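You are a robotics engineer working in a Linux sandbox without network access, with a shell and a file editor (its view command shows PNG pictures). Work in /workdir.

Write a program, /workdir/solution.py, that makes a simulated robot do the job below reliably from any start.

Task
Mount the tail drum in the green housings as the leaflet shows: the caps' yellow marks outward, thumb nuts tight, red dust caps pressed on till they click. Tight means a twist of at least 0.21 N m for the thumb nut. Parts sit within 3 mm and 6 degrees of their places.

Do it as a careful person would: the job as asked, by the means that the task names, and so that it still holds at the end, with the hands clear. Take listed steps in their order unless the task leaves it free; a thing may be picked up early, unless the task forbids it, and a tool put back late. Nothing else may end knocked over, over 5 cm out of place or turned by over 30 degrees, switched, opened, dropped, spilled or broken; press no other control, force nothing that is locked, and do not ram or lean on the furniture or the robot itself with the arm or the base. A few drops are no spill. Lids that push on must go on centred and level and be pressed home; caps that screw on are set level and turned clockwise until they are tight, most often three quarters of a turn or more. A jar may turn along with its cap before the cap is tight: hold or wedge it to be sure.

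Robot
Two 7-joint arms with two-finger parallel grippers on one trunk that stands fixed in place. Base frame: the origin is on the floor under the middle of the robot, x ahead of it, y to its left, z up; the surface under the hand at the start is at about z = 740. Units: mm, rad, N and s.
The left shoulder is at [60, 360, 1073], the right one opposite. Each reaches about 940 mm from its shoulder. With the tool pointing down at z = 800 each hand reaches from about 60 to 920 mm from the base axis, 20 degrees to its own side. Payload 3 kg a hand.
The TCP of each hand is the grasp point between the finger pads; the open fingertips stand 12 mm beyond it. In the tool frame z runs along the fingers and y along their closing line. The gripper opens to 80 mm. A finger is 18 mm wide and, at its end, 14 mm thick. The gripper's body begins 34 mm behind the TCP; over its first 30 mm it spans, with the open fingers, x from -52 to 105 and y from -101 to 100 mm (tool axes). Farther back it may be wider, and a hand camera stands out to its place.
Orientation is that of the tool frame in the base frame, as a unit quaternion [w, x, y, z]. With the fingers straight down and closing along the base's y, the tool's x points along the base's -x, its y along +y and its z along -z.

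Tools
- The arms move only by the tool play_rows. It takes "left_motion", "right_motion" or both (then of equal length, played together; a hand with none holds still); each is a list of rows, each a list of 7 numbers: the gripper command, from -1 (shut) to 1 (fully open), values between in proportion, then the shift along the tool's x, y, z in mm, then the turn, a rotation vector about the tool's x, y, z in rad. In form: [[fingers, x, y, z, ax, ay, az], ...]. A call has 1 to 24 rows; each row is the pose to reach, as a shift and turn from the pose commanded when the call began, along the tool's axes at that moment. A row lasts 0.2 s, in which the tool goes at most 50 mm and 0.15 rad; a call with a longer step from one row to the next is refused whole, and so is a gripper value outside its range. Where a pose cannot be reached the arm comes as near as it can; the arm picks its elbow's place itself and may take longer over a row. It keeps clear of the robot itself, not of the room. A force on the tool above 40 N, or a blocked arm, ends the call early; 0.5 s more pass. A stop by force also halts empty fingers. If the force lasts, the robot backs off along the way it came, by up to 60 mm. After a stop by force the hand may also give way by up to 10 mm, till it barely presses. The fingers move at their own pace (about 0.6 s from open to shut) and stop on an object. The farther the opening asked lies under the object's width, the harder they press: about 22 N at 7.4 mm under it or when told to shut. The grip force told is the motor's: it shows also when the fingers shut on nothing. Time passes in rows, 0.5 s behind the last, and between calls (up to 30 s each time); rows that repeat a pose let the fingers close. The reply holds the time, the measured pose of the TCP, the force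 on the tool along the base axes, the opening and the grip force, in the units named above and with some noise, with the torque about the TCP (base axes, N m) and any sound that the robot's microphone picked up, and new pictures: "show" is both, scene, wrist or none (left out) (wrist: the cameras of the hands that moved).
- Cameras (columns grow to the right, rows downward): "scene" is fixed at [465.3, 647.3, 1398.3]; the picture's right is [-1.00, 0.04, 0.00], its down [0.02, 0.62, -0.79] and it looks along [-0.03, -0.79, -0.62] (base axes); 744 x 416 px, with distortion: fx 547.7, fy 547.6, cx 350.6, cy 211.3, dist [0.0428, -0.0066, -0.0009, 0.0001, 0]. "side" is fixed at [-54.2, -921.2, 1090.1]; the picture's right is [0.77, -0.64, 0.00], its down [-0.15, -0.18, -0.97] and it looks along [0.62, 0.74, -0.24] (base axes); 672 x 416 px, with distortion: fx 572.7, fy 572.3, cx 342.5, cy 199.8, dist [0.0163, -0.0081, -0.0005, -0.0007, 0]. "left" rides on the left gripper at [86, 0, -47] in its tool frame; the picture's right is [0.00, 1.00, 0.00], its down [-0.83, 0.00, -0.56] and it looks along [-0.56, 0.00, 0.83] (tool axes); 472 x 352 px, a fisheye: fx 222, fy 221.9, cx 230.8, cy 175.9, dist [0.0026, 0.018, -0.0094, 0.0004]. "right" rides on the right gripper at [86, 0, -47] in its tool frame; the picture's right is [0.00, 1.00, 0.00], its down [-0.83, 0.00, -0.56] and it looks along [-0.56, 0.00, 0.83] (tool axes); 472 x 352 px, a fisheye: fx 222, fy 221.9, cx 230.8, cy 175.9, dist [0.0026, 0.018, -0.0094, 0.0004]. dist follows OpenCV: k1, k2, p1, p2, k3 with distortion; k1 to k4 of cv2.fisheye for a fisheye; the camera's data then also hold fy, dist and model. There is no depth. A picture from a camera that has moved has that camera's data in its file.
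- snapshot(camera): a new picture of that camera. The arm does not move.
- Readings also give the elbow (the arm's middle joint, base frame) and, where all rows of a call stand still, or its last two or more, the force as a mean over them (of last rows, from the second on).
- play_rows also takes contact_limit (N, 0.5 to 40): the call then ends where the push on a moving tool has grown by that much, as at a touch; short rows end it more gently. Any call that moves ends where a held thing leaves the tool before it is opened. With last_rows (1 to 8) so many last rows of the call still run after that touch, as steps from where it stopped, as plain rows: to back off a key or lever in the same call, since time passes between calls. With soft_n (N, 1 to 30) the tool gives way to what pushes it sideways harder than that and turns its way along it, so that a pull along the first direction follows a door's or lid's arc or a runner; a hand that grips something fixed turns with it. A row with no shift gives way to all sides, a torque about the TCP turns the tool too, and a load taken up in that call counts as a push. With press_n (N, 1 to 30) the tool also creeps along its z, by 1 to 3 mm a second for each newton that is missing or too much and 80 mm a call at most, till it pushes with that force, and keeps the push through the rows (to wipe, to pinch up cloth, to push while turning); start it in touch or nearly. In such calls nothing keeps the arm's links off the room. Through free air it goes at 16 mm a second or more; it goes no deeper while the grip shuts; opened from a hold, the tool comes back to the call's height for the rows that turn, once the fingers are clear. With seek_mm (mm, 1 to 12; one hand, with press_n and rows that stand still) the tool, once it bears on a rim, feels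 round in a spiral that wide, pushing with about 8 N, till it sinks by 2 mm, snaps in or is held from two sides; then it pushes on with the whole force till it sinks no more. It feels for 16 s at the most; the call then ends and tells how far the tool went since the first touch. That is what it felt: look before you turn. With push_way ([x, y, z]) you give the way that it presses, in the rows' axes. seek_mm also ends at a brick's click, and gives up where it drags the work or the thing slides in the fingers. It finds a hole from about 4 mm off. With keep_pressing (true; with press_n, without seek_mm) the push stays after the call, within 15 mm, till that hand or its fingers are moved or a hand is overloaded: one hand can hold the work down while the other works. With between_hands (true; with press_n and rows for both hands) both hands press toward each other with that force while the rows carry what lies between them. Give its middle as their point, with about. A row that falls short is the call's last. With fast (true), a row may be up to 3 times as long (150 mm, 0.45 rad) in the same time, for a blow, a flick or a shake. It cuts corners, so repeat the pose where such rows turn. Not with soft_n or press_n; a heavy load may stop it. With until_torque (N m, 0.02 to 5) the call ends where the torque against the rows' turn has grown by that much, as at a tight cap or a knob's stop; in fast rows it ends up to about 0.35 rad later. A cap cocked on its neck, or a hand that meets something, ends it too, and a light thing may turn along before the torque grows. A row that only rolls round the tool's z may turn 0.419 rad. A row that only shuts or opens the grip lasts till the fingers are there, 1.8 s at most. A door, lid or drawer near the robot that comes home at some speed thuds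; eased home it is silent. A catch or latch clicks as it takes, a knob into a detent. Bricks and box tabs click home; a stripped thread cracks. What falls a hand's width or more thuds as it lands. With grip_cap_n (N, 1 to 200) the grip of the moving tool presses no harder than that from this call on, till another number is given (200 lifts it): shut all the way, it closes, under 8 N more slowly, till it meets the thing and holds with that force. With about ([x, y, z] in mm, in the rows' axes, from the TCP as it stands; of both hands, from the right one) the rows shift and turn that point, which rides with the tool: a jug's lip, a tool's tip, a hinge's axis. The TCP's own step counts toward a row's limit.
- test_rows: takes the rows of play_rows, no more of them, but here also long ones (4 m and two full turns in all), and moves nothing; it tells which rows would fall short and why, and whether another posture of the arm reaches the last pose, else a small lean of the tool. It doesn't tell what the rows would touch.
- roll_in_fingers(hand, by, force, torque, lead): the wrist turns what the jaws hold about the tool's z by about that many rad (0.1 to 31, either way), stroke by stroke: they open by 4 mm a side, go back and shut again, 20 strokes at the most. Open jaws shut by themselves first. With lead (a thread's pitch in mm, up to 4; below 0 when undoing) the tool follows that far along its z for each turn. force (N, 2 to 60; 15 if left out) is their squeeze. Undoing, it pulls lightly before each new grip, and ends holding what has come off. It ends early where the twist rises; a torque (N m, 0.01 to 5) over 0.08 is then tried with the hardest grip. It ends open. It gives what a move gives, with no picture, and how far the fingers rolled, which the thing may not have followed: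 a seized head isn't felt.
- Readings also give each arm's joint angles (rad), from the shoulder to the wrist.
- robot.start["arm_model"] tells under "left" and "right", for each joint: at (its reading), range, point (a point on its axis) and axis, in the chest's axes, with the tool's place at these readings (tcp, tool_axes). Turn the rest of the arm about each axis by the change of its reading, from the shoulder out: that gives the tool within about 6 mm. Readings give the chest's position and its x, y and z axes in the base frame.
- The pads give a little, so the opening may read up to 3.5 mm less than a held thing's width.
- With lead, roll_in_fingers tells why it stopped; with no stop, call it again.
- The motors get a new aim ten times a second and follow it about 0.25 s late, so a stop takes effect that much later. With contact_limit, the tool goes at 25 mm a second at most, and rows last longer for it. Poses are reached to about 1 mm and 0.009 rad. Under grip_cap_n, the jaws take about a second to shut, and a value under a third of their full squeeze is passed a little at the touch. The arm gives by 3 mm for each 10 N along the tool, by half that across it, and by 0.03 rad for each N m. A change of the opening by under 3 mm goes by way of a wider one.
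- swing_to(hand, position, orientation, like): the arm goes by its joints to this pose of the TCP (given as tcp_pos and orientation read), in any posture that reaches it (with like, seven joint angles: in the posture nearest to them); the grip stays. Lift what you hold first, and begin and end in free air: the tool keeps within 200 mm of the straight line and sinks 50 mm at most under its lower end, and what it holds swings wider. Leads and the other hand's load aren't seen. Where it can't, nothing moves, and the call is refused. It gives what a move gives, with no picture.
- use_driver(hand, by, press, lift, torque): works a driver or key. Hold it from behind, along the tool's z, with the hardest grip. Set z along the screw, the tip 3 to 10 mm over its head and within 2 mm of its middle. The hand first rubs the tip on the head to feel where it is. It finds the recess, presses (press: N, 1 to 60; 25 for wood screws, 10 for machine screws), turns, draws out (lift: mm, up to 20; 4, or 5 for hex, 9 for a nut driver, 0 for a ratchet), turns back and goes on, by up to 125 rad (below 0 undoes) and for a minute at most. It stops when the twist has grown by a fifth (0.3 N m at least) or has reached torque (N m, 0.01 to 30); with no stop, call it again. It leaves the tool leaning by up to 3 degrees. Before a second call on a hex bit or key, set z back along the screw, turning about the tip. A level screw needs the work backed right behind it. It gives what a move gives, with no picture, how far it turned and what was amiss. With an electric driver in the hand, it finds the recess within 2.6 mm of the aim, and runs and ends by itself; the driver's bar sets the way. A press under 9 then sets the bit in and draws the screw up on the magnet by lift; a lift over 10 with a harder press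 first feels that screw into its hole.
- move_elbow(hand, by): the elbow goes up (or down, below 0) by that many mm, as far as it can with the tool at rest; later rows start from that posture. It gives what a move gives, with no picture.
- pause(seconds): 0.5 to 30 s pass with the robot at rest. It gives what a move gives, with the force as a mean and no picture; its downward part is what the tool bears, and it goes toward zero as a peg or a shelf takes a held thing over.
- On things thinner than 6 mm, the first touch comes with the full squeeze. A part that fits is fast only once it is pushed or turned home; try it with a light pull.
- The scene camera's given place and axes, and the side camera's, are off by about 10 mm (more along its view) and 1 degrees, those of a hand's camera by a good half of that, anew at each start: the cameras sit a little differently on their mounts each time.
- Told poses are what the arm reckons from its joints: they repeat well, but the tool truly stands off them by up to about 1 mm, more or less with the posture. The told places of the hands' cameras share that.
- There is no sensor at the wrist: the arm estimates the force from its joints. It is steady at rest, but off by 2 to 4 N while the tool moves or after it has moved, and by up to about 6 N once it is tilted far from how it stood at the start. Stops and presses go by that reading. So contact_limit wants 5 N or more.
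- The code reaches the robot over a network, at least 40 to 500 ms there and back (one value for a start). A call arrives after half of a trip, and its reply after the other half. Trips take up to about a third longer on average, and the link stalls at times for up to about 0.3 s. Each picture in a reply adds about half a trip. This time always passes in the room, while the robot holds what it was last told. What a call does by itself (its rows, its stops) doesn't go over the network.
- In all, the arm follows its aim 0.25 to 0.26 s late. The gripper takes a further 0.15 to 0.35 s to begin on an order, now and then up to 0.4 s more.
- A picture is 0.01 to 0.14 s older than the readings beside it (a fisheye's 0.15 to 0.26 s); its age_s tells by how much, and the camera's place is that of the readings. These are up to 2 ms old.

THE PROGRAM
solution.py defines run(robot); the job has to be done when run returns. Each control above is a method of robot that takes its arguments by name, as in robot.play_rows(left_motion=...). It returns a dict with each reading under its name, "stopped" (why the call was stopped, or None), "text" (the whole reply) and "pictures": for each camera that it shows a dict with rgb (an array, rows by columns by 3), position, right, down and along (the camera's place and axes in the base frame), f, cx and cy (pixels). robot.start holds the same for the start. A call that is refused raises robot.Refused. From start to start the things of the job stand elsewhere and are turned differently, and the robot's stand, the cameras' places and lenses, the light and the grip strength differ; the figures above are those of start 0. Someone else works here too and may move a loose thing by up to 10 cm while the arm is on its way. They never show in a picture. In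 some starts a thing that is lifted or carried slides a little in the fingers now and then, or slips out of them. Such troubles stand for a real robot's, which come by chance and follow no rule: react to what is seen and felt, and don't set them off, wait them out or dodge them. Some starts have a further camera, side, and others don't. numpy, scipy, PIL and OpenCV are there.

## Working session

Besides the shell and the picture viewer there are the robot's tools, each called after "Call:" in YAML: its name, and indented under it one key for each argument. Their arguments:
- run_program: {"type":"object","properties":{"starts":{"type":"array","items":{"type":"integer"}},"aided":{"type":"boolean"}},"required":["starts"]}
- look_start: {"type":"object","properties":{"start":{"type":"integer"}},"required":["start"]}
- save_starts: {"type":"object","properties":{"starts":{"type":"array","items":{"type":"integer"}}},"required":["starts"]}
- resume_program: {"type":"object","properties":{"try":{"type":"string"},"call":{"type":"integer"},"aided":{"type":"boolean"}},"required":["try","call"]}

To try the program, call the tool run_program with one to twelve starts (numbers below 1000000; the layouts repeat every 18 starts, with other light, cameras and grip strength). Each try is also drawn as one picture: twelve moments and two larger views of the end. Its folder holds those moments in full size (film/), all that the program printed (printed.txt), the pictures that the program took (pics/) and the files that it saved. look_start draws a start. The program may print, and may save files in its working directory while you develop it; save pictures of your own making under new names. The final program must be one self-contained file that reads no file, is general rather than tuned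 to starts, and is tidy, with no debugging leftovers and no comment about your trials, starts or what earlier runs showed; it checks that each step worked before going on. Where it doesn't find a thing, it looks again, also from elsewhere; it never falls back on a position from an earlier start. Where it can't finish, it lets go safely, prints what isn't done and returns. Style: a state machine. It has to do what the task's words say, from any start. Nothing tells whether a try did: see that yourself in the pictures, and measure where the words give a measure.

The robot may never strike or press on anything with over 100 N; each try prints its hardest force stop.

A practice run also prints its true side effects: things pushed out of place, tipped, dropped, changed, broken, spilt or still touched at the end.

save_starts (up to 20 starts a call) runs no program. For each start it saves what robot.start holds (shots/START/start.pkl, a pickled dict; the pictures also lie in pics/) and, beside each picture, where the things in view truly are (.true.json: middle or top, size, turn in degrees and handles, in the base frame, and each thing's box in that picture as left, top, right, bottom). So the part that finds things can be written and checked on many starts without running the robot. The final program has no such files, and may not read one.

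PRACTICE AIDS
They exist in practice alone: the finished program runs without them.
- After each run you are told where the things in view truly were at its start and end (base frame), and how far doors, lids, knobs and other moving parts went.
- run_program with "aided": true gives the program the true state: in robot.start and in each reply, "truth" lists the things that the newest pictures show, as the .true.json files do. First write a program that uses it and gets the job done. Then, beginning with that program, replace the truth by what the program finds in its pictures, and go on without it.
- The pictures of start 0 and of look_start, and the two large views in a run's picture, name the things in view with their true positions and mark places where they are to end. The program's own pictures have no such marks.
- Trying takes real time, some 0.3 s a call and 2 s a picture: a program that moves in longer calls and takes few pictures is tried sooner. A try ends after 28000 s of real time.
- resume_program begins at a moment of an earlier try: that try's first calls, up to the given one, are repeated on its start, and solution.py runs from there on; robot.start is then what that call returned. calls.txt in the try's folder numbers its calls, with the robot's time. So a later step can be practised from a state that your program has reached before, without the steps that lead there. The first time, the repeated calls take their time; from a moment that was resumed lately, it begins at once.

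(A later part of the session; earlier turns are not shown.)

```bash
cd /workdir; cat src/a_vision.py src/b_shapes.py src/c_parts.py src/d_calib.py
```

```text
"""Mounts the conveyor tail drum in its housings with two arms and the hand cameras."""
import itertools
from contextlib import suppress
from dataclasses import dataclass
from enum import Enum
from functools import cached_property, lru_cache
from typing import NamedTuple, Sequence

import cv2
import numpy as np
from scipy import ndimage
from scipy.optimize import least_squares
from scipy.spatial import cKDTree
from scipy.spatial.transform import Rotation

DEG = np.pi / 180
EX, EY, EZ = np.eye(3)
HANDS = ("left", "right")
BENCH = 740.0


# ---------------------------------------------------------------- geometry

def unit(v):
    v = np.asarray(v, float)
    return v / (np.linalg.norm(v, axis=-1, keepdims=True) + 1e-12)


def norm(v):
    return float(np.linalg.norm(v))


def turn(rotvec):
    return cv2.Rodrigues(np.asarray(rotvec, float))[0]


def rotvec_of(matrix):
    return Rotation.from_matrix(matrix).as_rotvec()


def ramp(value, zero, one):
    return np.clip((value - zero) / (one - zero), 0, 1)


def wrap(angle):
    return (angle + np.pi) % (2 * np.pi) - np.pi


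def heading(v):
    return float(np.arctan2(v[1], v[0]))


def level(angle):
    return np.array([np.cos(angle), np.sin(angle), 0.0])


def turn_between(a, b):
    """The smallest rotation that takes direction a to direction b."""
    axis = np.cross(a, b)
    return turn(unit(axis) * np.arctan2(norm(axis), np.dot(a, b)))


class Pose:
    """A rigid placement: rotation R and position p."""

    def __init__(self, p=(0, 0, 0), R=np.eye(3)):
        self.p, self.R = np.array(p, float), np.array(R, float)

    def __matmul__(self, other):
        return Pose(self.p + self.R @ other.p, self.R @ other.R)

    def __call__(self, points):
        return np.asarray(points, float) @ self.R.T + self.p

    @property
    def inv(self):
        return Pose(-self.R.T @ self.p, self.R.T)

    @property
    def axis(self):
        return self.R[:, 2]

    def shifted(self, by):
        return Pose(self.p + by, self.R)

    def nudged(self, step):
        """Shifted by step[:3] and turned by step[3:] about its own origin (outer axes)."""
        return Pose(self.p + step[:3], turn(step[3:]) @ self.R)

    def near(self, other, millimetres, degrees):
        return norm(self.p - other.p) < millimetres and norm(rotvec_of(self.R @ other.R.T)) < degrees * DEG

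    @staticmethod
    def along(p, axis):
        """The pose with its z along the axis and its x level."""
        z = unit(axis)
        x = unit(np.cross(EZ, z)) if abs(z[2]) < 0.99 else unit(np.cross(EY, z))
        return Pose(p, np.column_stack([x, np.cross(z, x), z]))


# ---------------------------------------------------------------- pictures

class View:
    """A fisheye picture of a hand camera, with the poses of the camera and of its tool."""

    def __init__(self, picture):
        self.rgb = np.asarray(picture["rgb"], np.float32)
        u, _, vt = np.linalg.svd(np.array([picture[k] for k in ("right", "down", "along")]).T)
        self.told = self.pose = Pose(picture["position"], u @ vt)
        self.focal = np.array([picture["f"], picture["fy"]])
        self.centre = np.array([picture["cx"], picture["cy"]])
        self.dist = np.array(picture["dist"], float)
        self.tool = None
        self.screens = []

    @cached_property
    def opponent(self):
        """Brightness and two colour differences, in which edges are sought."""
        mix = np.array([[0.3, 0.5, 0.2], [1.5, -1.5, 0], [0.6, 0.6, -1.2]], np.float32)
        return cv2.GaussianBlur(self.rgb, (0, 0), 0.6) @ mix.T

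    @cached_property
    def tints(self):
        """How well each pixel matches each material, judged against the bench's own colour."""
        log = np.log(cv2.GaussianBlur(self.rgb, (0, 0), 0.7) + 6)
        tone = np.stack([log[..., 0] - log[..., 1], log[..., 1] - log[..., 2], log[..., 1]], -1)
        wood = np.array([0.24, 0.39, 4.84], np.float32)
        for width in (0.14, 0.08):
            near = (np.abs(tone - wood) < [width, 1.4 * width, 1]).all(-1)
            if near.mean() > 0.03:
                wood = np.median(tone[near], 0)
        red, yellow, light = np.moveaxis(tone - wood, -1, 0)
        grey = ramp(np.hypot(red + 0.2, yellow + 0.33), 0.24, 0.13)
        glare = ramp(self.rgb[..., :2].min(-1), 225, 245)
        return {
            "wood": ramp(np.hypot(red, 0.7 * (yellow - 0.02)), 0.17, 0.09),
            "brass": np.maximum(ramp(yellow - 1.3 * red, 0.1, 0.24) * ramp(red, -0.3, -0.2), 0.8 * glare),
            "grey": grey,
            "black": grey * ramp(light, -0.15, -0.45),
            "steel": np.maximum(grey, ramp(red, 0.1, 0.2) * ramp(red - yellow, 0.55, 0.35) * ramp(yellow - 1.3 * red, 0.1, 0)),
            "green": ramp(red, -0.27, -0.38) * ramp(yellow, -0.55, -0.42),
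            "blue": ramp(yellow, -0.45, -0.62) * ramp(red, -0.18, -0.3),
            "red": ramp(red, 0.25, 0.45) * ramp(red - yellow, 0.3, 0.5),
        }

    def shows(self, points):
        """Which points are in the picture and not behind the hand."""
        flat = points.reshape(-1, 3)
        shown = self.inside(self.project(flat))
        for shape, place in self.screens:
            shown[shown] = ~shape.blocks(place.inv(self.pose.p), place.inv(flat[shown]), shrink=-0.8)
        return shown.reshape(points.shape[:-1])

    @cached_property
    def clear(self):
        """A map that is 1 where the picture shows the room and not the hand."""
        rows, columns = self.rgb.shape[:2]
        pixels = np.stack(np.meshgrid(np.arange(0.5, columns, 2), np.arange(0.5, rows, 2)), -1)
        return cv2.resize(self.shows(self.pose(self.rays(pixels) * 200)).astype(np.float32), (columns, rows))

    @cached_property
    def bare_wood(self):
        return self.tints["wood"] * self.clear

    def _stretch(self, angle):
        a, k = angle * angle, self.dist
        return 1 + a * (k[0] + a * (k[1] + a * (k[2] + a * k[3])))

    def project(self, points):
        q = (np.asarray(points, float) - self.pose.p) @ self.pose.R
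        radius = np.hypot(q[..., 0], q[..., 1]) + 1e-9
        angle = np.minimum(np.arctan2(radius, q[..., 2]), 1.45)
        return q[..., :2] * (angle * self._stretch(angle) / radius)[..., None] * self.focal + self.centre

    def rays(self, pixels):
        """Unit rays in the camera's own axes."""
        m = (np.asarray(pixels, float) - self.centre) / self.focal
        radius = np.linalg.norm(m, axis=-1) + 1e-12
        angle = radius
        for _ in range(5):
            angle = radius / self._stretch(angle)
        return np.concatenate([m * (np.sin(angle) / radius)[..., None], np.cos(angle)[..., None]], -1)

    def inside(self, pixels, margin=3):
        rows, columns = self.rgb.shape[:2]
        u, v = pixels[..., 0], pixels[..., 1]
        return ((u > margin) & (u < columns - 1 - margin) & (v > margin) & (v < rows - 1 - margin)
                & (np.hypot(u - self.centre[0], v - self.centre[1]) < 1.03 * self.focal[0] - margin))


def sample(image, pixels, how=cv2.INTER_LINEAR):
    """The image's values at pixel positions of any shape."""
    shape = pixels.shape[:-1]
    flat = pixels.reshape(-1, 2).astype(np.float32)
    width = 256
    padded = np.zeros((-(-max(len(flat), 1) // width) * width, 2), np.float32)
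    padded[:len(flat)] = flat
    values = cv2.remap(image, padded.reshape(-1, width, 2), None, how, borderMode=cv2.BORDER_REPLICATE)
    return values.reshape(-1, *image.shape[2:])[:len(flat)].reshape(*shape, *image.shape[2:])


def on_plane(camera, rays, height):
    """Where rays (in the camera's axes) meet the level plane at this height."""
    way = rays @ camera.R.T
    return camera.p + way * ((height - camera.p[2]) / np.minimum(way[..., 2], -1e-3))[..., None]


# ---------------------------------------------------------------- shapes

class Shape:
    """A thing's sharp edges and the boxes and upright cylinders that fill it, in its own axes."""

    def __init__(self):
        self.points, self.tangents = np.zeros((0, 3)), np.zeros((0, 3))
        self.barrels, self.solids = [], []

    def _add(self, points, tangents):
        self.points = np.vstack([self.points, points])
        self.tangents = np.vstack([self.tangents, np.broadcast_to(tangents, points.shape)])
        return self

    def line(self, *corners):
        for a, b in zip(np.array(corners[:-1], float), np.array(corners[1:], float)):
            count = max(1, round(norm(b - a) / 2))
            self._add(a + np.outer((np.arange(count) + 0.5) / count, b - a), unit(b - a))
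        return self

    def arc(self, centre, radius, u=EX, v=EY, start=0.0, end=2 * np.pi):
        count = max(6, round((end - start) * np.sqrt(radius) * 2.2))
        angle = start + (end - start) * (np.arange(count)[:, None] + 0.5) / count
        return self._add(np.array(centre) + radius * (np.cos(angle) * u + np.sin(angle) * v),
                         np.cos(angle) * v - np.sin(angle) * u)

    def box(self, low, high):
        low, high = np.array(low, float), np.array(high, float)
        self.solids.append((False, (low + high) / 2, np.abs(high - low) / 2))
        return self

    def cylinder(self, radius, low, high, chamfer=0.0, at=(0, 0), rims=(0, 1)):
        self.barrels.append((np.array([*at, 0.0]), radius, low + chamfer + 0.5, high - chamfer - 0.5))
        self.solids.append((True, np.array([*at, (low + high) / 2]),
                            np.array([radius - chamfer / 2] * 2 + [(high - low - chamfer) / 2])))
        for rim in rims:
            self.arc([*at, (low + chamfer / 2, high - chamfer / 2)[rim]], radius - chamfer / 2)
        return self

    def ring(self, radius, *heights):
        for height in heights:
            self.arc([0, 0, height], radius)
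        return self

    def blocks(self, eye, points, shrink=0.35):
        """Which points are hidden from the eye by this shape."""
        hidden = np.zeros(len(points), bool)
        way = points - eye
        way = np.where(np.abs(way) < 1e-9, 1e-9, way)
        for is_round, centre, half in self.solids:
            origin, half = eye - centre, half - shrink
            near, far = (-half * np.sign(way) - origin) / way, (half * np.sign(way) - origin) / way
            if is_round:
                a, b = (way[:, :2] ** 2).sum(1), way[:, :2] @ origin[:2]
                square = b * b - a * (origin[:2] @ origin[:2] - half[0] ** 2)
                root = np.sqrt(np.maximum(square, 0))
                near[:, 0], far[:, 0] = (-b - root) / a, (-b + root) / a
            hidden |= np.maximum(near.max(1), 0) < np.minimum(far.min(1), 1)
        return hidden

    def edges(self, eye):
        """Points and tangents of the edges and outlines that the shape shows to the eye."""
        points, tangents = [self.points], [self.tangents]
        for at, radius, low, high in self.barrels:
            distance = norm((eye - at)[:2])
            if distance > radius * 1.05:
                heights = np.linspace(low, high, max(3, round((high - low) / 1.5)))
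                for side in (-1, 1):
                    foot = at + radius * level(heading(eye - at) + side * np.arccos(radius / distance))
                    points.append(foot + np.outer(heights, EZ))
                    tangents.append(np.tile(EZ, (len(heights), 1)))
        points, tangents = np.vstack(points), np.vstack(tangents)
        shown = ~self.blocks(eye, points)
        return points[shown], tangents[shown]

    @cached_property
    def cloud(self):
        """Points that fill the shape, about 4 mm apart."""
        clouds = []
        for is_round, centre, half in self.solids:
            steps = [np.linspace(-h, h, int(h / 2) + 2) for h in half]
            grid = np.stack(np.meshgrid(*steps), -1).reshape(-1, 3)
            if is_round:
                grid[:, :2] *= (half[0] / np.maximum(np.hypot(grid[:, 0], grid[:, 1]), half[0]))[:, None]
            clouds.append(grid + centre)
        return np.vstack(clouds)

    @cached_property
    def bounds(self):
        return self.cloud.min(0), self.cloud.max(0)

    @cached_property
    def core(self):
        """Some sixty points spread through the shape, a little inside its skin."""
        cloud = self.cloud
        picked, distance = [], np.linalg.norm(cloud - cloud.mean(0), axis=1)
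        for _ in range(60):
            picked.append(cloud[distance.argmax()])
            distance = np.minimum(distance, np.linalg.norm(cloud - picked[-1], axis=1))
        return picked - 1.2 * unit(picked - cloud.mean(0))

    def gap(self, points):
        """Each point's distance from the shape, below zero inside it."""
        gaps = []
        for is_round, centre, half in self.solids:
            over = np.abs(points - centre) - half
            if is_round:
                over = np.stack([np.linalg.norm((points - centre)[..., :2], axis=-1) - half[0], over[..., 2]], -1)
            gaps.append(np.linalg.norm(np.maximum(over, 0), axis=-1) + np.minimum(over.max(-1), 0))
        return np.min(gaps, 0)


def shown_edges(shape, pose, view, screens=()):
    """The shape's edges in the base frame that are in the picture and behind no screen."""
    points, tangents = shape.edges(pose.inv(view.pose.p))
    points, tangents = pose(points), tangents @ pose.R.T
    shown = view.shows(points)
    for other, place in screens:
        shown &= ~other.blocks(place.inv(view.pose.p), place.inv(points), shrink=-0.8)
    return points[shown], tangents[shown]


def seek_edges(view, points, tangents, reach):
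    """For each point: the image normal, the offset along it of the best edge nearby, its strength."""
    pixels = view.project(points)
    along = unit(view.project(points + 0.2 * tangents) - pixels)
    normal = along[:, ::-1] * [-1, 1]
    offsets = np.arange(-reach - 1, reach + 1.01, 0.5)
    spots = pixels[:, None] + offsets[:, None] * normal[:, None]
    profile = sum(sample(view.opponent, spots + k * along[:, None]) for k in (-1, 0, 1)) / 3
    slope = np.linalg.norm(profile[:, 2:] - profile[:, :-2], axis=-1)
    inner = slope[:, 1:-1]
    strength = inner / (profile[:, 2:-2, 0] + 60)
    peak = (inner >= slope[:, :-2]) & (inner > slope[:, 2:])
    merit = peak * np.tanh(strength / 0.12) * np.exp(-0.5 * (offsets[2:-2] / (0.6 * reach)) ** 2)
    rows, best = np.arange(len(points)), merit.argmax(1)
    before, top, after = (slope[rows, best + k] for k in range(3))
    fine = 0.25 * (after - before) / np.maximum(2 * top - before - after, 1e-3)
    return normal, offsets[2:-2][best] + np.clip(fine, -0.3, 0.3), strength[rows, best] * peak[rows, best]


@dataclass
class Fit:
    """A fitted pose; support is the share of the expected edges that lie where they should."""
    pose: Pose
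    support: float
    count: int


def fit(shape, guess, views, spread, axes=np.eye(3), screens=(), reaches=(5, 4, 3, 2, 1.5, 1.5)):
    """Moves the shape onto the edges in the pictures.

    spread holds how far the guess may be off along (mm) and about (degrees) the given axes.
    """
    frame = np.kron(np.eye(2), axes)
    prior = frame @ np.diag(1 / (np.array(spread, float) * np.repeat([1, DEG], 3)) ** 2) @ frame.T
    pose, support, count = guess, 0.0, 0
    for reach in reaches:
        slopes, offsets, trusts = [], [], []
        for view in views:
            points, tangents = shown_edges(shape, pose, view, screens)
            if len(points) < 8:
                continue
            normal, offset, strength = seek_edges(view, points, tangents, reach)
            pixels = view.project(points)
            pull = np.stack([((view.project(points + 0.1 * e) - pixels) * normal).sum(1) for e in np.eye(3)], 1) * 10
            slopes.append(np.hstack([pull, np.cross(points - pose.p, pull)]))
            offsets.append(offset)
            trusts.append(np.tanh(strength / 0.06) ** 2)
        if not slopes:
            return Fit(guess, 0.0, 0)
        slope, offset, trust = np.vstack(slopes), np.concatenate(offsets), np.concatenate(trusts)
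        count = len(offset)
        moved = np.concatenate([pose.p - guess.p, rotvec_of(pose.R @ guess.R.T)])
        step = np.zeros(6)
        for _ in range(4):
            weight = trust / (1 + ((offset - slope @ step) / (0.35 * reach)) ** 2) ** 2 * 4 / max(1, count / 60)
            step = np.linalg.solve(slope.T * weight @ slope + prior, slope.T * weight @ offset - prior @ moved)
        support = float(np.mean(trust * np.exp(-0.5 * ((offset - slope @ step) / 0.8) ** 2)))
        pose = pose.nudged(step)
    return Fit(pose, support, count)


# ---------------------------------------------------------------- the parts of the kit

AXIS_HEIGHT = 44.0                  # of the drum's axis and the housings' tops, over the bench
HOUSING_Y, STUD_X, STUD_TOP = 75.8, 46.0, 37.5
GROOVE_Y = 83.3
FLANGE, NIPPLE_TOP = 22.0, 45.5     # over the cap's foot
NIPPLE_WIDTH = 7.0


def base_shape():
    """The plate with both housings; the origin is the middle of the drum's axis, which is y."""
    shape, floor = Shape(), -38.0
    inner, outer = HOUSING_Y - 16, HOUSING_Y + 16
    shape.box([-70, -115, -AXIS_HEIGHT], [70, 115, floor])
    shape.line(*[[70 * a, 115 * b, floor] for a, b in ((1, 1), (1, -1), (-1, -1), (-1, 1), (1, 1))])
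    outline = ((58, inner), (13.7, inner), (13.7, 64), (20.2, 64), (20.2, 79), (23.2, 79), (23.2, 87.6),
               (20.2, 87.6), (20.2, outer), (58, outer), (58, inner))
    for b in (-1, 1):
        shape.box([-58, b * inner, floor], [58, b * outer, -23.2])
        for radius, y in ((13.7, inner), (13.7, 64), (20.2, 79), (20.2, 87.6), (20.2, outer)):
            shape.arc([0, b * y, 0], radius, EX, -EZ, 0, np.pi)
        for y in (inner, outer):
            shape.line([-58, b * y, 0], [-58, b * y, floor], [58, b * y, floor], [58, b * y, 0])
        for a in (-1, 1):
            shape.box([a * 20.2, b * inner, floor], [a * 58, b * outer, 0])
            shape.line(*[[a * x, b * y, 0] for x, y in outline])
            shape.line([a * 58, b * inner, floor], [a * 58, b * outer, floor])
            shape.cylinder(4, 0, STUD_TOP, 0.8, at=(a * STUD_X, b * HOUSING_Y), rims=(1,))
    return shape


def cap_shape():
    """A housing cap; the origin is the middle of its foot, the yellow marks are on its +y side."""
    shape, hump = Shape(), 31.0
    start = np.arcsin(FLANGE / hump)
    waist = hump * np.cos(start)
    for a in (-1, 1):
        shape.box([a * 20, -16, 0], [a * 58, 16, FLANGE]).arc([a * STUD_X, 0, FLANGE], 4.55)
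        shape.line(*[[a * x, y, FLANGE] for x, y in ((waist, -16), (58, -16), (58, 16), (waist, 16), (waist, -16))])
        shape.line([a * 21, -16, 0], [a * 58, -16, 0], [a * 58, 16, 0], [a * 21, 16, 0])
        shape.line([a * 58, 11.5, FLANGE], [a * 25, 11.5, FLANGE], [a * 25, 16, FLANGE])
        shape.arc([0, a * 16, 0], hump, EX, EZ, start, np.pi - start)
        for y in (-16, 16):
            shape.line([a * 58, y, 0], [a * 58, y, FLANGE])
    shape.box([-21, -16, 14], [21, 16, 22.5]).box([-13, -16, 20], [13, 16, 28.5])
    return shape.cylinder(3.1, 36, NIPPLE_TOP, 1, rims=(1,))


def hand_shape(opening):
    """The gripper in its tool's axes."""
    shape, gap = Shape(), opening / 2
    for side in (-1, 1):
        for thick, near, far, low, high in ((9, 0, 14, -10, 12), (9, 3, 19, -17, -9), (10, 8, 26, -25, -16),
                                            (12, 14, 32, -36, -24)):
            shape.box([-thick, side * (gap + near), low], [thick, side * (gap + far), high])
    return shape.box([-33, -101, -34], [33, 101, -110]).box([-52, -35, -34], [33, 35, -110])


CAMERA_BODY = Shape().box([30, -32, -34], [105, 32, -85])
BASE = base_shape()
LEAFLET = Shape().box([0, -212, 0], [120, 212, 300]).line([0, -212, 300], [0, -212, 0], [0, 212, 0], [0, 212, 300])
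LEAFLET_LEAN = 28 * DEG
SIZES = {"drum": (28, 38.2), "shaft": (8, 78), "spacer": (13, 12.5), "bearing": (20, 7), "disc": (23, 4),
         "cap": (58, 16), "nut": (14, 7.5), "dust cap": (7, 8)}     # radius and half length
SHAPES = {
    "drum": Shape().cylinder(28, -38.2, 38.2, 2).ring(22.3, -38.2, 38.2).ring(8, -38.2, 38.2),
    "shaft": Shape().cylinder(8, -78, 78, 1.4, rims=()).ring(8, -76, 76).ring(6.8, -78, 78),
    "spacer": Shape().cylinder(13, -12.5, 12.5, 1.2, rims=()).ring(13, -11.3, 11.3).ring(11.8, -12.5, 12.5)
    .ring(9.4, -12.5, 12.5),
    "bearing": Shape().cylinder(20, -7, 7, 0.75).ring(16.7, -7, 7).ring(11.35, -7, 7).ring(9.25, -7, 7),
    "disc": Shape().cylinder(22.7, -4, 4),
    "cap": cap_shape(),
    "nut": Shape().cylinder(14, -2.5, 7.5, 0.6).ring(4.45, 7.5).cylinder(8, -7.5, -2.5, rims=(0,)),
    "dust cap": Shape().cylinder(6.9, -8, 6).ring(3.3, -8).cylinder(4.5, 6, 8, rims=(1,)),
}


# ---------------------------------------------------------------- how a camera really sits

GRAIN_CELL = 0.7


def wood_grain(view, grid):
    """The bench's fine pattern as seen from above, and where the view shows bare wood."""
    pixels = view.project(grid)
    rgb = sample(view.rgb, pixels, cv2.INTER_CUBIC).clip(0) + 1
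    grey, soft = rgb.sum(2), cv2.GaussianBlur(rgb, (0, 0), 2)
    fine = cv2.GaussianBlur(grey, (0, 0), 1.0) / cv2.GaussianBlur(grey, (0, 0), 4) - 1
    red, yellow = soft[..., 0] / soft[..., 1], soft[..., 1] / soft[..., 2]
    bare = (red > 1.05) & (red < 1.8) & (yellow > 1.2) & (yellow < 2.6) & (np.abs(fine) < 0.08)
    bare &= view.inside(pixels) & (np.linalg.norm(grid - view.pose.p, axis=-1) < 280)
    bare = cv2.erode(bare.astype(np.uint8), np.ones((7, 7)))
    return fine * bare, bare


def match_peak(scores):
    """The place of a clear peak in a map of scores, from the map's middle, or None."""
    _, top, _, (x, y) = cv2.minMaxLoc(scores)
    if top < 0.55 or min(x, y) == 0 or max(x, y) == len(scores) - 1:
        return None
    s = scores[y - 1:y + 2, x - 1:x + 2]
    mixed = (s[0, 0] + s[2, 2] - s[0, 2] - s[2, 0]) / 4
    curvature = [[s[1, 0] + s[1, 2] - 2 * top, mixed], [mixed, s[0, 1] + s[2, 1] - 2 * top]]
    fine = np.linalg.lstsq(curvature, [(s[1, 0] - s[1, 2]) / 2, (s[0, 1] - s[2, 1]) / 2], rcond=None)[0]
    return None if np.abs(fine).max() > 1 else np.array([x, y]) - len(scores) // 2 + fine


def grain_tracks(views, centre, reach):
    """Patches of wood that several views show: lists of (view number, ray)."""
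    cells, half = 520, 16
    steps = (np.arange(cells) - cells / 2) * GRAIN_CELL
    grid = np.stack([*np.meshgrid(centre[0] + steps, centre[1] + steps), np.full((cells, cells), BENCH)], -1)
    grains, bares = zip(*[wood_grain(view, grid) for view in views])
    whole = [cv2.boxFilter(bare.astype(np.float32), -1, (2 * half + 1,) * 2) > 0.97 for bare in bares]
    wide, tracks = half + reach, []
    for y, x in itertools.product(range(wide + 1, cells - wide - 1, 22), repeat=2):
        seeing = sorted((k for k in range(len(views)) if whole[k][y, x]),
                        key=lambda k: norm(views[k].pose.p - grid[y, x]))
        spots = [(k, grid[y, x]) for k in seeing[:1]]
        for k in seeing[1:]:
            patch = grains[seeing[0]][y - half:y + half + 1, x - half:x + half + 1]
            around = grains[k][y - wide:y + wide + 1, x - wide:x + wide + 1]
            shift = match_peak(cv2.matchTemplate(around, patch, cv2.TM_CCOEFF_NORMED))
            if shift is not None:
                spots.append((k, grid[y, x] + GRAIN_CELL * np.append(shift, 0)))
        if len(spots) > 1:
            tracks.append([(k, views[k].rays(views[k].project(spot))) for k, spot in spots])
    return tracks


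def mount_error(views, centre):
    """The camera's true pose in its told one, from how the wood moves between views, or None."""
    scale, guess = np.repeat([1, 0.01], 3), np.zeros(6)
    for reach, jitter in ((30, False), (8, False), (4, True)):
        tracks = grain_tracks(views, centre, reach)
        if len(tracks) < 25:
            return None
        track = np.array([n for n, spots in enumerate(tracks) for _ in spots])
        source = np.array([k for spots in tracks for k, _ in spots])
        rays = np.array([ray for spots in tracks for _, ray in spots])

        def misfit(x):
            spots, nearness = np.zeros((len(rays), 2)), np.zeros((len(rays), 1))
            for k, view in enumerate(views):
                camera = view.told @ Pose().nudged(x[:6] * scale)
                if jitter:
                    camera = camera.nudged(x[6 * k + 6:6 * k + 12] * scale)
                hits = on_plane(camera, rays[source == k], BENCH)
                spots[source == k] = hits[:, :2]
                nearness[source == k] = 200 / np.linalg.norm(hits - camera.p, axis=1, keepdims=True)
            means = np.stack([np.bincount(track, column) for column in spots.T], 1) / np.bincount(track)[:, None]
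            return np.concatenate([((spots - means[track]) * nearness / (0.15 if jitter else 0.4)).ravel(),
                                   x[:6] / np.repeat([8, 1.5], 3),
                                   (x[6:].reshape(-1, 6) / np.repeat([0.3, 0.15], 3)).ravel()])

        start = np.concatenate([guess, np.zeros(6 * len(views) * jitter)])
        best = least_squares(misfit, start, loss="cauchy" if jitter else "soft_l1", f_scale=1.5, max_nfev=30)
        guess = best.x[:6]
        error = Pose().nudged(guess * scale)
        for view in views:
            view.pose = view.told @ error
    well_seen = np.sum(np.bincount(source) >= 10) >= 4
    return error if well_seen and np.median(np.abs(best.fun[:2 * len(rays)])) < 1.5 else None
```

```bash
cd /workdir; cat src/f_arm.py
```

```text
# ---------------------------------------------------------------- the arms

DOWN = np.diag([-1.0, 1.0, -1.0])
CRUISE = BENCH + 170        # height of the tool between places
HOVER = 70.0                # how far back from a grasp the hand looks at it
PLAY = 4.5                  # between an open finger and what it is to take
TOUCH = 7.0                 # the push that counts as a touch, in N
FULL_STRETCH, CRAMPED = 716.0, 178.0    # the limits of the way from the shoulder to the wrist
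UPRIGHT_POSTURE = [0.0, -0.2, 0.0, 2.4, 0.0, 1.0, -0.5]
HAND_BODY = np.vstack([hand_shape(40.0).cloud[::23], CAMERA_BODY.cloud[::11], Shape().cylinder(50, -230, -110).cloud[::47]])


class Trouble(Exception):
    """A step did not work out."""


def down(yaw, pitch=0.0, roll=0.0):
    """A tool pointing down; with no yaw its camera is on the robot's side."""
    return turn(yaw * EZ) @ turn(pitch * EY) @ turn(roll * EX) @ DOWN


def between(start, goal, step=45.0, angle=0.14):
    """Poses on the straight way to the goal, one for each row."""
    shift, spin = goal.p - start.p, rotvec_of(goal.R @ start.R.T)
    count = int(max(norm(shift) / step, norm(spin) / angle)) + 1
    return [start.nudged(np.concatenate([shift, spin]) * k / count) for k in range(1, count + 1)]


class Link:
    """The line to the robot, and its latest reply."""

    def __init__(self, robot):
        self.robot, self.reply, self.sounds = robot, robot.start, ""
        self.arms, self.leaflet = [Arm(self, side) for side in HANDS], None

    @property
    def snapped(self):
        return "snap" in self.sounds or "click" in self.sounds

    def ask(self, control, **arguments):
        try:
            return getattr(self.robot, control)(**arguments)
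        except self.robot.Refused as refusal:
            raise Trouble(f"the robot refused a call: {refusal}") from None

    def call(self, control, **arguments):
        self.reply = self.ask(control, **arguments)
        self.sounds += " ".join(line for line in self.reply["text"].splitlines() if line.startswith("heard"))
        return self.reply

    def play(self, paths, look=False, **options):
        """Takes each arm through its poses, together; gives the arms' views at the end if asked."""
        count = max(map(len, paths.values())) + 2 * look
        paths = {arm: path + path[-1:] * (count - len(path)) for arm, path in paths.items()}
        origins = {arm: arm.pose for arm in paths}
        for first in range(0, count, 24):
            motions = {f"{arm.side}_motion": arm.rows(origins[arm], path[first:first + 24])
                       for arm, path in paths.items()}
            show = {"show": "wrist"} if look and first + 24 >= count else {}
            self.call("play_rows", **motions, **show, **options)
            for arm in self.arms:
                arm.mind_load()
            if self.reply["stopped"] and not options:
                raise Trouble(f"a move was {self.reply['stopped']}")
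            if self.reply["stopped"]:
                break
            origins = {arm: path[first:first + 24][-1] for arm, path in paths.items()}
        return [arm.look() for arm in paths] if look else None


class Arm:
    """One arm with its gripper and camera."""

    def __init__(self, link, side):
        self.link, self.side = link, side
        self.sign = 1 if side == "left" else -1
        chest = Pose(link.reply["chest position"], np.array(link.reply["chest axes"]).T)
        self.shoulder = chest([60, 360 * self.sign, 0])
        self.home = Pose([380, 450 * self.sign, BENCH + 270], down(-20 * DEG * self.sign))
        self.grip, self.held, self.held_width, self.ready_to_mount = 1.0, None, 0.0, False
        self.mounts, self.camera_error = [], Pose()
        self.sighting = None, None

    def reading(self, name):
        return self.link.reply[f"{self.side}_{name}"]

    @property
    def told(self):
        return Pose(self.reading("tcp_pos"), Rotation.from_quat(np.roll(self.reading("orientation"), -1)).as_matrix())

    @property
    def pose(self):
        """The tool's pose; a picture's camera pose tells it more steadily than the joints do."""
        reply, view = self.sighting
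        return view.tool if reply is self.link.reply else self.told

    @property
    def width(self):
        return self.reading("gripper_width")

    @property
    def mount(self):
        """The camera's told pose in the tool's axes."""
        turns = Rotation.from_matrix([mount.R for mount in self.mounts])
        return Pose(np.mean([mount.p for mount in self.mounts], 0), turns.mean().as_matrix())

    def look(self):
        """The view from where the hand is now."""
        reply = self.link.reply
        if self.sighting[0] is not reply:
            pictures = reply.get("pictures") or {}
            if self.side not in pictures:
                pictures = self.link.ask("snapshot", camera=self.side)["pictures"]
            view = View(pictures[self.side])
            if len(self.mounts) < 24:
                self.mounts.append(self.told.inv @ view.told)
            view.pose, view.tool = view.told @ self.camera_error, view.told @ self.mount.inv
            view.screens = [(hand_shape(self.width), view.tool)]
            if self.held:
                view.screens.append((self.held.shape, view.tool @ self.held.pose))
            self.sighting = reply, view
        return self.sighting[1]

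    def rows(self, origin, poses):
        steps = [origin.inv @ pose for pose in poses]
        return [[float(x) for x in (self.grip, *step.p, *rotvec_of(step.R))] for step in steps]

    def spare_yaw(self, tool):
        """The tool's yaw, counted from the middle of the range that the wrist has at this place."""
        return wrap(heading(-tool.R[:, 0]) - heading(tool.p - self.shoulder) + self.sign * 45 * DEG)

    def wrist(self, tool):
        """Where the wrist must be for this tool pose, as seen from the shoulder."""
        flange = tool([0, 0, -207]) - self.shoulder
        return flange - 88 * unit(flange - flange @ tool.axis * tool.axis)

    def stretch(self, tool):
        return norm(self.wrist(tool))

    def elbow_room(self, tool):
        return norm(self.wrist(tool)[:2])

    def reaches(self, tool):
        return self.stretch(tool) < FULL_STRETCH and self.elbow_room(tool) > CRAMPED and abs(self.spare_yaw(tool)) < 155 * DEG

    def strain(self, tool):
        """A cost for a grasp near an end of the arm's reach or its wrist's range, the other arm or the leaflet."""
        poses = [tool, tool @ Pose(-HOVER * EZ)]
        if not all(map(self.reaches, poses)):
            return np.inf
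        from_other_shoulder = norm((self.wrist(tool) + 720 * self.sign * EY)[:2])
        return (3 * ramp(max(map(self.stretch, poses)), 670, FULL_STRETCH)
                + 3 * ramp(min(map(self.elbow_room, poses)), 220, CRAMPED) + (self.spare_yaw(tool) / 2) ** 2
                + 4 * ramp(-self.sign * poses[1].p[1], 180, 330) + 6 * ramp(from_other_shoulder, 260, 200)
                + max(0, 12 - self.leaflet_gap(poses)))

    def nearest(self, tool):
        """This tool pose, drawn toward the shoulder or away from it until it is within easy reach."""
        outward = 5 * unit((tool.p - self.shoulder) * [1, 1, 0])
        while self.stretch(tool) > FULL_STRETCH - 20:
            tool = tool.shifted(-outward)
        while self.elbow_room(tool) < CRAMPED + 50:
            tool = tool.shifted(outward)
        return tool

    def way(self, start, goal, step=45.0):
        """Poses on a straight line to the goal, turning the way round that the wrist allows."""
        yaws = [heading(-tool.R[:, 0]) for tool in (start, goal)]
        wound = self.sign * (self.reading("joint angles")[6] + 45 * DEG)
        swing = (self.spare_yaw(goal) - wound - wrap(self.spare_yaw(start) - wound)
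                 + wrap(heading(goal.p - self.shoulder) - heading(start.p - self.shoulder)))
        first, last = (turn(-yaw * EZ) @ tool.R for yaw, tool in zip(yaws, (start, goal)))
        lean = rotvec_of(last @ first.T)
        count = int(max(norm(goal.p - start.p) / step, (abs(swing) + norm(lean)) / 0.14)) + 1
        return [Pose(start.p + (goal.p - start.p) * share, turn((yaws[0] + swing * share) * EZ) @ turn(lean * share) @ first)
                for share in np.arange(1, count + 1) / count]

    def leaflet_gap(self, tools):
        """How near the hand comes to the leaflet in these poses."""
        leaflet = self.link.leaflet
        return min(LEAFLET.gap((leaflet.inv @ tool)(HAND_BODY)).min() for tool in tools) if leaflet else np.inf

    def route(self, goal, height=CRUISE, step=45.0):
        """Poses that go up to a safe height, across and down to the goal; higher if the leaflet is in the way."""
        start = self.pose
        for top in height + np.array([0, 40, 80, 120]):
            rise, above = (tool.shifted(EZ * max(0, top - tool.p[2])) for tool in (start, goal))
            across = self.way(rise, above, step)
            if self.leaflet_gap(across) > min(20, self.leaflet_gap([rise, above]) - 3):
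                break
        return between(start, rise, step) * int(top > start.p[2]) + across + between(above, goal, step) * int(top > goal.p[2])

    def can_go(self, path):
        """Whether the robot finds this way clear of its joints' ends and of itself."""
        rows = np.array(self.rows(self.pose, path[::-(len(path) // 24 + 1)][::-1]))
        for before, spin in zip(rows[:, 4:], rows[1:, 4:]):
            if norm(spin - before) > np.pi:
                spin -= 2 * np.pi * unit(spin)
        return "every row is in reach" in self.link.ask("test_rows", **{f"{self.side}_motion": rows.tolist()})["text"]

    def swing(self, goal, posture):
        """Goes to the goal by the joints and ends in about this posture, if the robot finds a way."""
        orientation = np.roll(Rotation.from_matrix(goal.R).as_quat(), 1)
        with suppress(Trouble):
            self.link.call("swing_to", hand=self.side, position=goal.p.tolist(), orientation=orientation.tolist(),
                           like=[float(angle) for angle in posture])
        self.mind_load()

    def unwind(self):
        """Sets the elbow upright again, up in free air, once the first and third joints have crept round."""
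        joints = self.reading("joint angles")
        if abs(joints[0] - joints[2]) > 1.1 and self.pose.axis[2] < -0.85 and not self.bears_drum:
            self.rise(CRUISE + 50)
            self.swing(self.pose, [*UPRIGHT_POSTURE[:6], joints[6]])

    def plan(self, goal, height=CRUISE, step=45.0, onward=()):
        """A route that the arm can follow, if need be from a fresh posture at home, or None."""
        self.unwind()
        while True:
            for top in (height, height - 35):
                path = self.route(goal, top, step)
                if self.can_go(path + list(onward)):
                    return path
            if self.bears_drum or self.pose.near(self.home, 5, 3):
                return None
            self.play(self.route(self.home, min(height, max(self.pose.p[2], height - 35))))
            self.swing(self.home, UPRIGHT_POSTURE)
            if not self.pose.near(self.home, 5, 3):
                return None

    def play(self, path, look=False, **options):
        views = self.link.play({self: path}, look, **options)
        return views[0] if look else None

    def move(self, goal, step=45.0, look=False, **options):
        return self.play(between(self.pose, goal, step), look, **options)

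    def travel(self, goal, height=CRUISE, look=False, step=45.0):
        view = self.play(self.plan(goal, height, step) or self.route(goal, height, step), look)
        if not self.pose.near(goal, 10, 6):
            raise Trouble(f"the {self.side} hand did not get to where it was sent")
        return view

    def rise(self, height=CRUISE):
        """Lifts the tool straight up out of the work."""
        if self.pose.p[2] < height - 5:
            self.move(self.pose.shifted((height - self.pose.p[2]) * EZ), step=25)

    def feel(self, goal, force=TOUCH, look=False, slack=3.0):
        """Moves slowly to the goal, but no farther than to a push of this force.

        The force is only estimated, so a stop well short of the goal counts when it comes twice at the same place.
        """
        left = np.inf
        while True:
            view = self.move(goal, 5, look, contact_limit=force)
            was, left = left, norm(goal.p - self.pose.p)
            if not self.link.reply["stopped"] or left < slack or was - left < 1.5:
                return view
            self.move(self.pose.shifted(3 * unit(self.pose.p - goal.p)))

    def set_opening(self, opening):
        self.grip = float(np.clip(opening / 40 - 1, -1, 1))

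    def fingers(self, opening, look=False):
        """Opens or shuts the fingers with the tool at rest."""
        self.set_opening(opening)
        return self.play([self.pose] * 2, look)

    def holds(self, kind):
        return bool(self.held) and self.held.kind == kind

    @property
    def bears_drum(self):
        """Whether it holds the drum as it is to be mounted, with whatever is on it."""
        return self.holds("drum") and self.ready_to_mount

    def take_up(self, part, to_mount):
        """Notes that the fingers hold this part; its pose is in the tool's axes."""
        self.held, self.held_width, self.ready_to_mount = part, self.width, to_mount

    def let_go(self, play=PLAY):
        self.held = None
        self.fingers(self.width + 1 + 2 * play)

    def mind_load(self):
        if self.held and self.width < self.held_width - 4:
            kind, self.held = self.held.kind, None
            with suppress(Trouble):
                self.fingers(self.held_width + 2 * PLAY)
            raise Trouble(f"the {kind} slipped out of the fingers")

    def check_hold(self, view, screens=()):
        """The held part's pose in the tool's axes as this view shows it, allowing for a slide in the fingers.

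        One picture tells little about depth, so a small part is taken to slide only toward the fingertips.
        """
        held, tool = self.held, view.tool
        view.screens = view.screens[:1]
        best = fit(held.shape, tool @ held.pose, [view], [0.4, 0.6, 0.4, 0.1, 0.5, 0.1], tool.R, screens, (3, 2, 1.5, 1.5))
        if best.support < 0.85 * held.merit:
            spread = [2.5 if max(SIZES[held.kind]) > 30 else 0.3, 0.6, 2.5, 0.1, 5, 0.1]
            guesses = [tool @ held.pose.nudged(np.array([0, 0, drop, 0, tilt * DEG, 0]))
                       for drop in (-3, 0, 3, 6, 9) for tilt in (0, -8, 8, -16, 16)]
            slid = max((fit(held.shape, guess, [view], spread, tool.R, screens) for guess in guesses),
                       key=lambda result: result.support)
            if slid.support > best.support + 0.1:
                best, held.pose = slid, tool.inv @ slid.pose
            held.merit = max(best.support, 0.5)
        view.screens.append((held.shape, best.pose))
        return tool.inv @ best.pose
```

```bash
cd /workdir; cat src/h_hands.py
```

```text
# ---------------------------------------------------------------- taking things and putting them down

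AWKWARD = 4.5
OFFERING_POSTURE = [0.2, 0.25, 0.2, 2.25, 1.75, 1.15, -2.5]
# How a part is taken from the other hand: the tool's roll, its axis that lies along the part's, the depth, the width.
PASSING = {"disc": (30, EY, 26, 8), "nut": (100, EZ, 9, 28)}


class Hands:
    """Both arms at the bench: they look round, take parts and carry them over to each other."""

    def __init__(self, robot):
        self.link = Link(robot)
        self.arms, self.bench = self.link.arms, None

    def other(self, arm):
        return self.arms[arm is self.arms[0]]

    def look_from(self, poses):
        """Takes both arms to these poses, or as near as they reach, and gives their views."""
        return self.link.play({arm: arm.route(arm.nearest(pose), CRUISE - 40) for arm, pose in zip(self.arms, poses)}, True)

    def locate_base(self):
        views = []
        for x, y in ((480, 230), (620, 330), (380, 160)):
            views += self.look_from([Pose([x, arm.sign * y, BENCH + 280], down(0, 10 * DEG)) for arm in self.arms])
            base = find_base(views)
            if base:
                return base.pose
        raise Trouble("the base with the green housings is not in sight")

    def calibrate(self, base):
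        """Finds how each camera sits on its hand, from looks at the wood on either side of the base."""
        stops = ((50, 18, 50, -45), (50, 0, -50, 45), (-20, 15, -35, -60), (-20, 0, 35, 60),
                 (-95, 18, -65, 0), (-95, 0, 65, 0), (-165, 15, 0, 65), (-165, 0, 0, -65))
        pending = list(self.arms)
        for ahead, aside in ((-110, 240), (-20, 270)):
            centres = [np.array([*(base.p[:2] + [ahead, arm.sign * aside]), BENCH + 135]) for arm in self.arms]
            views = [self.look_from([Pose(centre + [dx, arm.sign * dy, 0], down(arm.sign * yaw * DEG, pitch * DEG))
                                     for arm, centre in zip(self.arms, centres)]) for yaw, pitch, dx, dy in stops]
            for arm, own, centre in zip(self.arms, zip(*views), centres):
                error = mount_error(own, centre) if arm in pending else None
                if error:
                    arm.camera_error = error
                    pending.remove(arm)
            if not pending:
                return
        raise Trouble("the hand cameras could not be calibrated")

    def look_round(self, arms, wanted, round_number=0):
        """Looks over the bench from above, each round from other places, and finds the base and these parts."""
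        views, shift = [], (0, 45, -45)[round_number % 3]
        for arm in arms:
            arm.unwind()
        for ahead, sideways in ((-130, 115), (60, 115), (60, -115), (-130, -115)):
            poses = {arm: Pose([*(self.bench.base.p[:2] + [ahead + shift, 235 * arm.sign + sideways]), BENCH + 260],
                               down(0, 15 * DEG)) for arm in arms}
            if len(arms) == 1:
                self.make_way(arms[0], poses[arms[0]].p)
            views += self.link.play({arm: arm.route(arm.nearest(pose)) for arm, pose in poses.items()}, True)
        base = find_base(views)
        if base and base.support > 0.3:
            self.bench.base = base.pose
        self.bench.leaflet = self.link.leaflet = find_leaflet(views, self.bench.base) or self.bench.leaflet
        self.bench.take_stock(views, wanted)

    def make_way(self, arm, spot):
        """Takes the other arm out of the way of work at this spot."""
        other = self.other(arm)
        if other.bears_drum:
            wanted = other.sign * (spot[1] - other.pose.p[1]) + 240
            if wanted > 10:
                other.move(other.pose.shifted(other.sign * wanted * EY), step=30)
        else:
            aside = other.home.shifted(other.sign * max(0, other.sign * (spot[1] - other.home.p[1]) + 350) * EY)
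            if norm(other.pose.p - aside.p) > 20:
                other.travel(aside)

    def stand_clear(self):
        """Lifts the hands and takes them to their own sides, first the one that is at work."""
        for arm in sorted(self.arms, key=lambda arm: arm.sign * arm.pose.p[1]):
            if not arm.held and arm.grip == -1 and arm.width > 3:
                arm.let_go()
            arm.rise()
            if not arm.bears_drum and arm.sign * arm.pose.p[1] < 200:
                arm.travel(arm.home)

    def sight(self, arm, part, view):
        """Renews the part's pose from a close view; it takes more looks if the part has been moved or is in doubt."""
        seen = close = max((appraise(part.kind, part.pose, [view], off) for off in (3, 5)), key=lambda seen: seen.merit)
        good = close.merit >= part.good_sight
        if part.in_doubt or not good:
            spot = part.pose.p * [1, 1, 0] + (BENCH + (115 if good else 190)) * EZ
            yaw = heading(spot - arm.shoulder)
            views = [arm.travel(arm.nearest(Pose(spot + 45 * side * level(yaw + np.pi / 2), down(yaw, 10 * DEG))),
                                CRUISE - 55, look=True) for side in (-1, 1)]
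            seen = self.bench.find_again(part, views + [view] * good)
            if seen and not good and norm(seen.pose.p - close.pose.p) < 3:
                part.good_sight = max(0.8 * close.merit, 0.12)
        if seen is None:
            self.bench.loose.remove(part)
            raise Trouble(f"a {part.kind} is not where it was")
        part.pose, part.merit, part.in_doubt = seen.pose, seen.merit, False

    def pick(self, grasp):
        """Takes the part and lifts it; False if it has to be tried in another way."""
        arm, part, expected = grasp.arm, grasp.part, grasp.part.pose
        self.make_way(arm, grasp.tool.p)
        if self.bench.hemmed_in(grasp):
            self.draw_out(arm, part)
            return False
        arm.set_opening(grasp.opening)
        path = arm.plan(grasp.tool @ Pose(-HOVER * EZ), onward=[grasp.tool])
        if path is None:
            self.bench.failed.append((arm, grasp.tool))
            return False
        first = arm.play(path, look=True)
        self.bench.remember([first])
        self.sight(arm, part, first)
        change = part.pose @ expected.inv
        if arm.look() is not first or not part.pose.near(expected, 8, 12):
            return False
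        tool = change @ grasp.tool
        arm.move(tool @ Pose(-(HOVER - 5) * EZ))
        second = arm.feel(tool, look=True)
        spread = [1.5, 1.5, 0.6, 0.5, 0.5, 0.01 if part.round else 2]
        lying = fit(part.shape, part.pose, [first, second], spread).pose
        in_place = fit(part.shape, lying, [second], spread, reaches=(2, 1.5)).support > 0.25
        if in_place and norm(arm.pose.p - tool.p) < 3.5:
            arm.fingers(0)
            if abs(arm.width - grasp.way.width + 1) < 3:
                self.bench.loose.remove(part)
                arm.take_up(Part(part.kind, between_pads(second.tool.inv @ lying, grasp.way.point)), grasp.to_mount)
                arm.move(arm.pose.shifted(30 * EZ), step=10)
                return True
            arm.fingers(grasp.opening)
        self.bench.failed.append((arm, tool))
        arm.move(tool @ Pose(-HOVER * EZ), step=20)
        return False

    def draw_out(self, arm, part):
        """Sets the shut fingertips on top of a part and draws it a little toward open bench."""
        way = self.bench.way_out(part)
        points = part.pose(part.shape.cloud)
        top = np.array([*points[:, :2].mean(0), points[:, 2].max() + 12]) + 3 * way
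        tool = min((Pose(top, down(heading(way) + yaw)) for yaw in np.arange(4) * np.pi / 2),
                   key=lambda tool: self.bench.awkwardness(arm, tool, 0.0, [part]) - 2 * abs(tool.R[:, 1] @ way))
        arm.set_opening(0)
        arm.travel(tool.shifted(25 * EZ))
        arm.feel(tool.shifted(-4 * EZ), slack=6)
        arm.play([arm.pose] * 4 + between(arm.pose, arm.pose.shifted(24 * way), 1.5), press_n=6)
        part.pose, part.in_doubt = part.pose.shifted(20 * way), True
        self.sight(arm, part, arm.move(arm.pose.shifted(HOVER * EZ), step=15, look=True))

    def best_grasp(self, kind, parts, takers, gone=()):
        """A grasp to mount one of these parts, or else one to move it if it lies badly for the takers."""
        grasps = self.bench.grasps(parts, takers, gone=gone)[:1]
        if not grasps or grasps[0].cost > AWKWARD:
            free = [arm for arm in self.arms if not arm.held]
            grasps += self.bench.grasps(parts, free, to_mount=False)[:1]
        if not grasps:
            raise Trouble(f"no {kind} is seen within reach")
        return min(grasps, key=lambda grasp: grasp.cost - 2 * grasp.to_mount)

    def bring_near(self, part, taker, gone):
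        """Moves a part to a free place if the taker cannot take it well where it lies once some things are gone."""
        for _ in range(6):
            grasp = self.best_grasp(part.kind, [part], [taker], gone)
            if grasp.to_mount:
                return
            if self.pick(grasp):
                self.put_down(grasp.arm, taker)
                return
        raise Trouble(f"a {part.kind} could not be moved")

    def fetch(self, kind, takers, suits=lambda part: True):
        """Has one of these arms take a part of this kind as it has to be mounted, and gives that arm."""
        for _ in range(12):
            for arm in self.arms:
                if arm.held and wrong_side_up(arm.held):
                    self.hand_over(arm)
            for arm in self.arms:
                if arm.holds(kind) and arm in takers and arm.ready_to_mount:
                    return arm
                if arm.held and not arm.bears_drum:
                    self.put_down(arm, takers[0])
            self.pick(self.best_grasp(kind, list(filter(suits, self.bench.lying(kind))), takers))
        raise Trouble(f"no {kind} could be taken")

    def hand_over(self, giver):
        """Passes a flat disc or an upturned nut in the air to the other hand, which takes it from its proper side."""
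        taker, kind = self.other(giver), giver.held.kind
        roll, lead, depth, width = PASSING[kind]
        self.make_way(giver, self.meeting_point())
        offer = Pose(self.meeting_point() + 30 * EZ, down(-giver.sign * np.pi / 2, -78 * DEG))
        giver.travel(Pose(offer.p + 120 * giver.sign * EY, down(-giver.sign * np.pi / 2)), step=30)
        giver.swing(offer, OFFERING_POSTURE)
        view = giver.travel(offer, look=True, step=30)
        part = view.tool @ giver.check_hold(view)
        R = down(0, 0, giver.sign * roll * DEG)
        R = turn_between(R @ lead, part.axis * np.sign(part.axis @ R @ lead)) @ R
        tool = Pose(part.p - depth * R[:, 2], R)
        taker.set_opening(width + 2 * PLAY)
        taker.travel(tool @ Pose(-1.5 * HOVER * EZ))
        taker.move(tool @ Pose(-35 * EZ), step=20)
        taker.feel(tool)
        taker.fingers(0)
        if abs(taker.width - width + 1) < 3:
            taker.take_up(Part(kind, between_pads(taker.pose.inv @ part)), kind == "disc")
            giver.let_go()
        else:
            taker.fingers(width + 2 * PLAY)
        taker.move(taker.pose @ Pose(-1.5 * HOVER * EZ), step=15)
        giver.travel(giver.home, offer.p[2] - 10)
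        if giver.held:
            raise Trouble(f"the {kind} did not pass from hand to hand")

    def meeting_point(self):
        return np.array([max(510, self.bench.base.p[0] - 110), 0, BENCH + 245])

    def put_down(self, arm, taker):
        """Sets what the arm holds on bare bench, where and as the taker can take it well."""
        kind, bench = arm.held.kind, self.bench

        def cost(tool):
            part = Part(kind, tool @ arm.held.pose)
            tips_up = part.fallen and part.tilt < 80
            later = [0] if part.round or tips_up else [grasp.cost for grasp in bench.grasps([part], [taker], not part.fallen)]
            return bench.awkwardness(arm, tool, min(80.0, round(arm.width + 12))) + min(later + [10])

        spots = bench.free_spots(SHAFT_END if kind == "drum" else max(SIZES[kind]), [arm, taker])
        for tolerated in (1, 2, 3, 4, 6, 10, 20):
            spot, spots = spots[0], spots[np.linalg.norm(spots - spots[0], axis=1) > 50]
            tool = min((resting_tool(arm.held, spot, yaw) for yaw in np.arange(0, 360, 30) * DEG), key=cost)
            if cost(tool) > 1 + tolerated:
                continue
            self.make_way(arm, tool.p)
            view = arm.travel(tool.shifted(HOVER * EZ), look=True, step=30)
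            held = arm.check_hold(view)
            below = view.project(spot + SIZES[kind][0] * FAN)
            if sample(view.clear - view.bare_wood, below).mean() < 0.3 + 0.1 * tolerated:
                lowest = (tool @ held)(arm.held.shape.cloud)[:, 2].min()
                tool = tool.shifted((BENCH - lowest - 0.3) * EZ)
                arm.move(tool.shifted(12 * EZ), step=20)
                arm.feel(tool)
                bench.loose.append(Part(kind, arm.pose @ held, in_doubt=kind in (*STANDING, "drum", "disc")))
                arm.let_go()
                arm.move(arm.pose @ Pose(-HOVER * EZ), step=15)
                return
        raise Trouble(f"there is no room to set the {kind} down")


def wrong_side_up(held):
    return held.upright if held.kind == "disc" else held.kind == "nut" and held.tilt < 30


def resting_tool(held, spot, yaw):
    """The tool's pose, turned by this yaw, in which what it holds rests level on the spot.

    A part that had fallen over gets as near to its proper rest as the hand can lean, and tips the rest of the way
    when let go.
    """
    axis = DOWN @ held.pose.axis
    if held.kind == "drum" and held.upright:
        R = down(yaw, LEAN_OVER)
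    elif held.kind in STANDING and abs(axis[1]) < 0.5 and not wrong_side_up(held):
        R = down(yaw, np.clip(np.arctan2(-axis[0], axis[2]), LEAN_BACK, LEAN_OVER))
    else:
        flat = np.sign(axis[2]) * EZ if held.upright else unit(axis * [1, 1, 0])
        R = turn(yaw * EZ) @ turn_between(axis, flat) @ DOWN
    below = (Pose(R=R) @ held.pose)(held.shape.cloud)[:, 2].min()
    return Pose(spot - R @ held.pose.p * [1, 1, 0] - below * EZ, R)


def between_pads(pose, point=(0, 0, 0)):
    """A part's pose in the tool's axes once the pads have squared it and centred this point of it."""
    square = max(pose.R.T, key=lambda axis: abs(axis[1]))
    if abs(pose.axis[1]) < 0.5 and abs(square[1]) < 0.98:
        spin = turn_between(pose.axis, unit(pose.axis * [1, 0, 1]))
    else:
        spin = turn_between(square, np.sign(square[1]) * EY)
    return Pose(pose(point) * [1, 0, 1], spin @ pose.R) @ Pose(-np.array(point))
```

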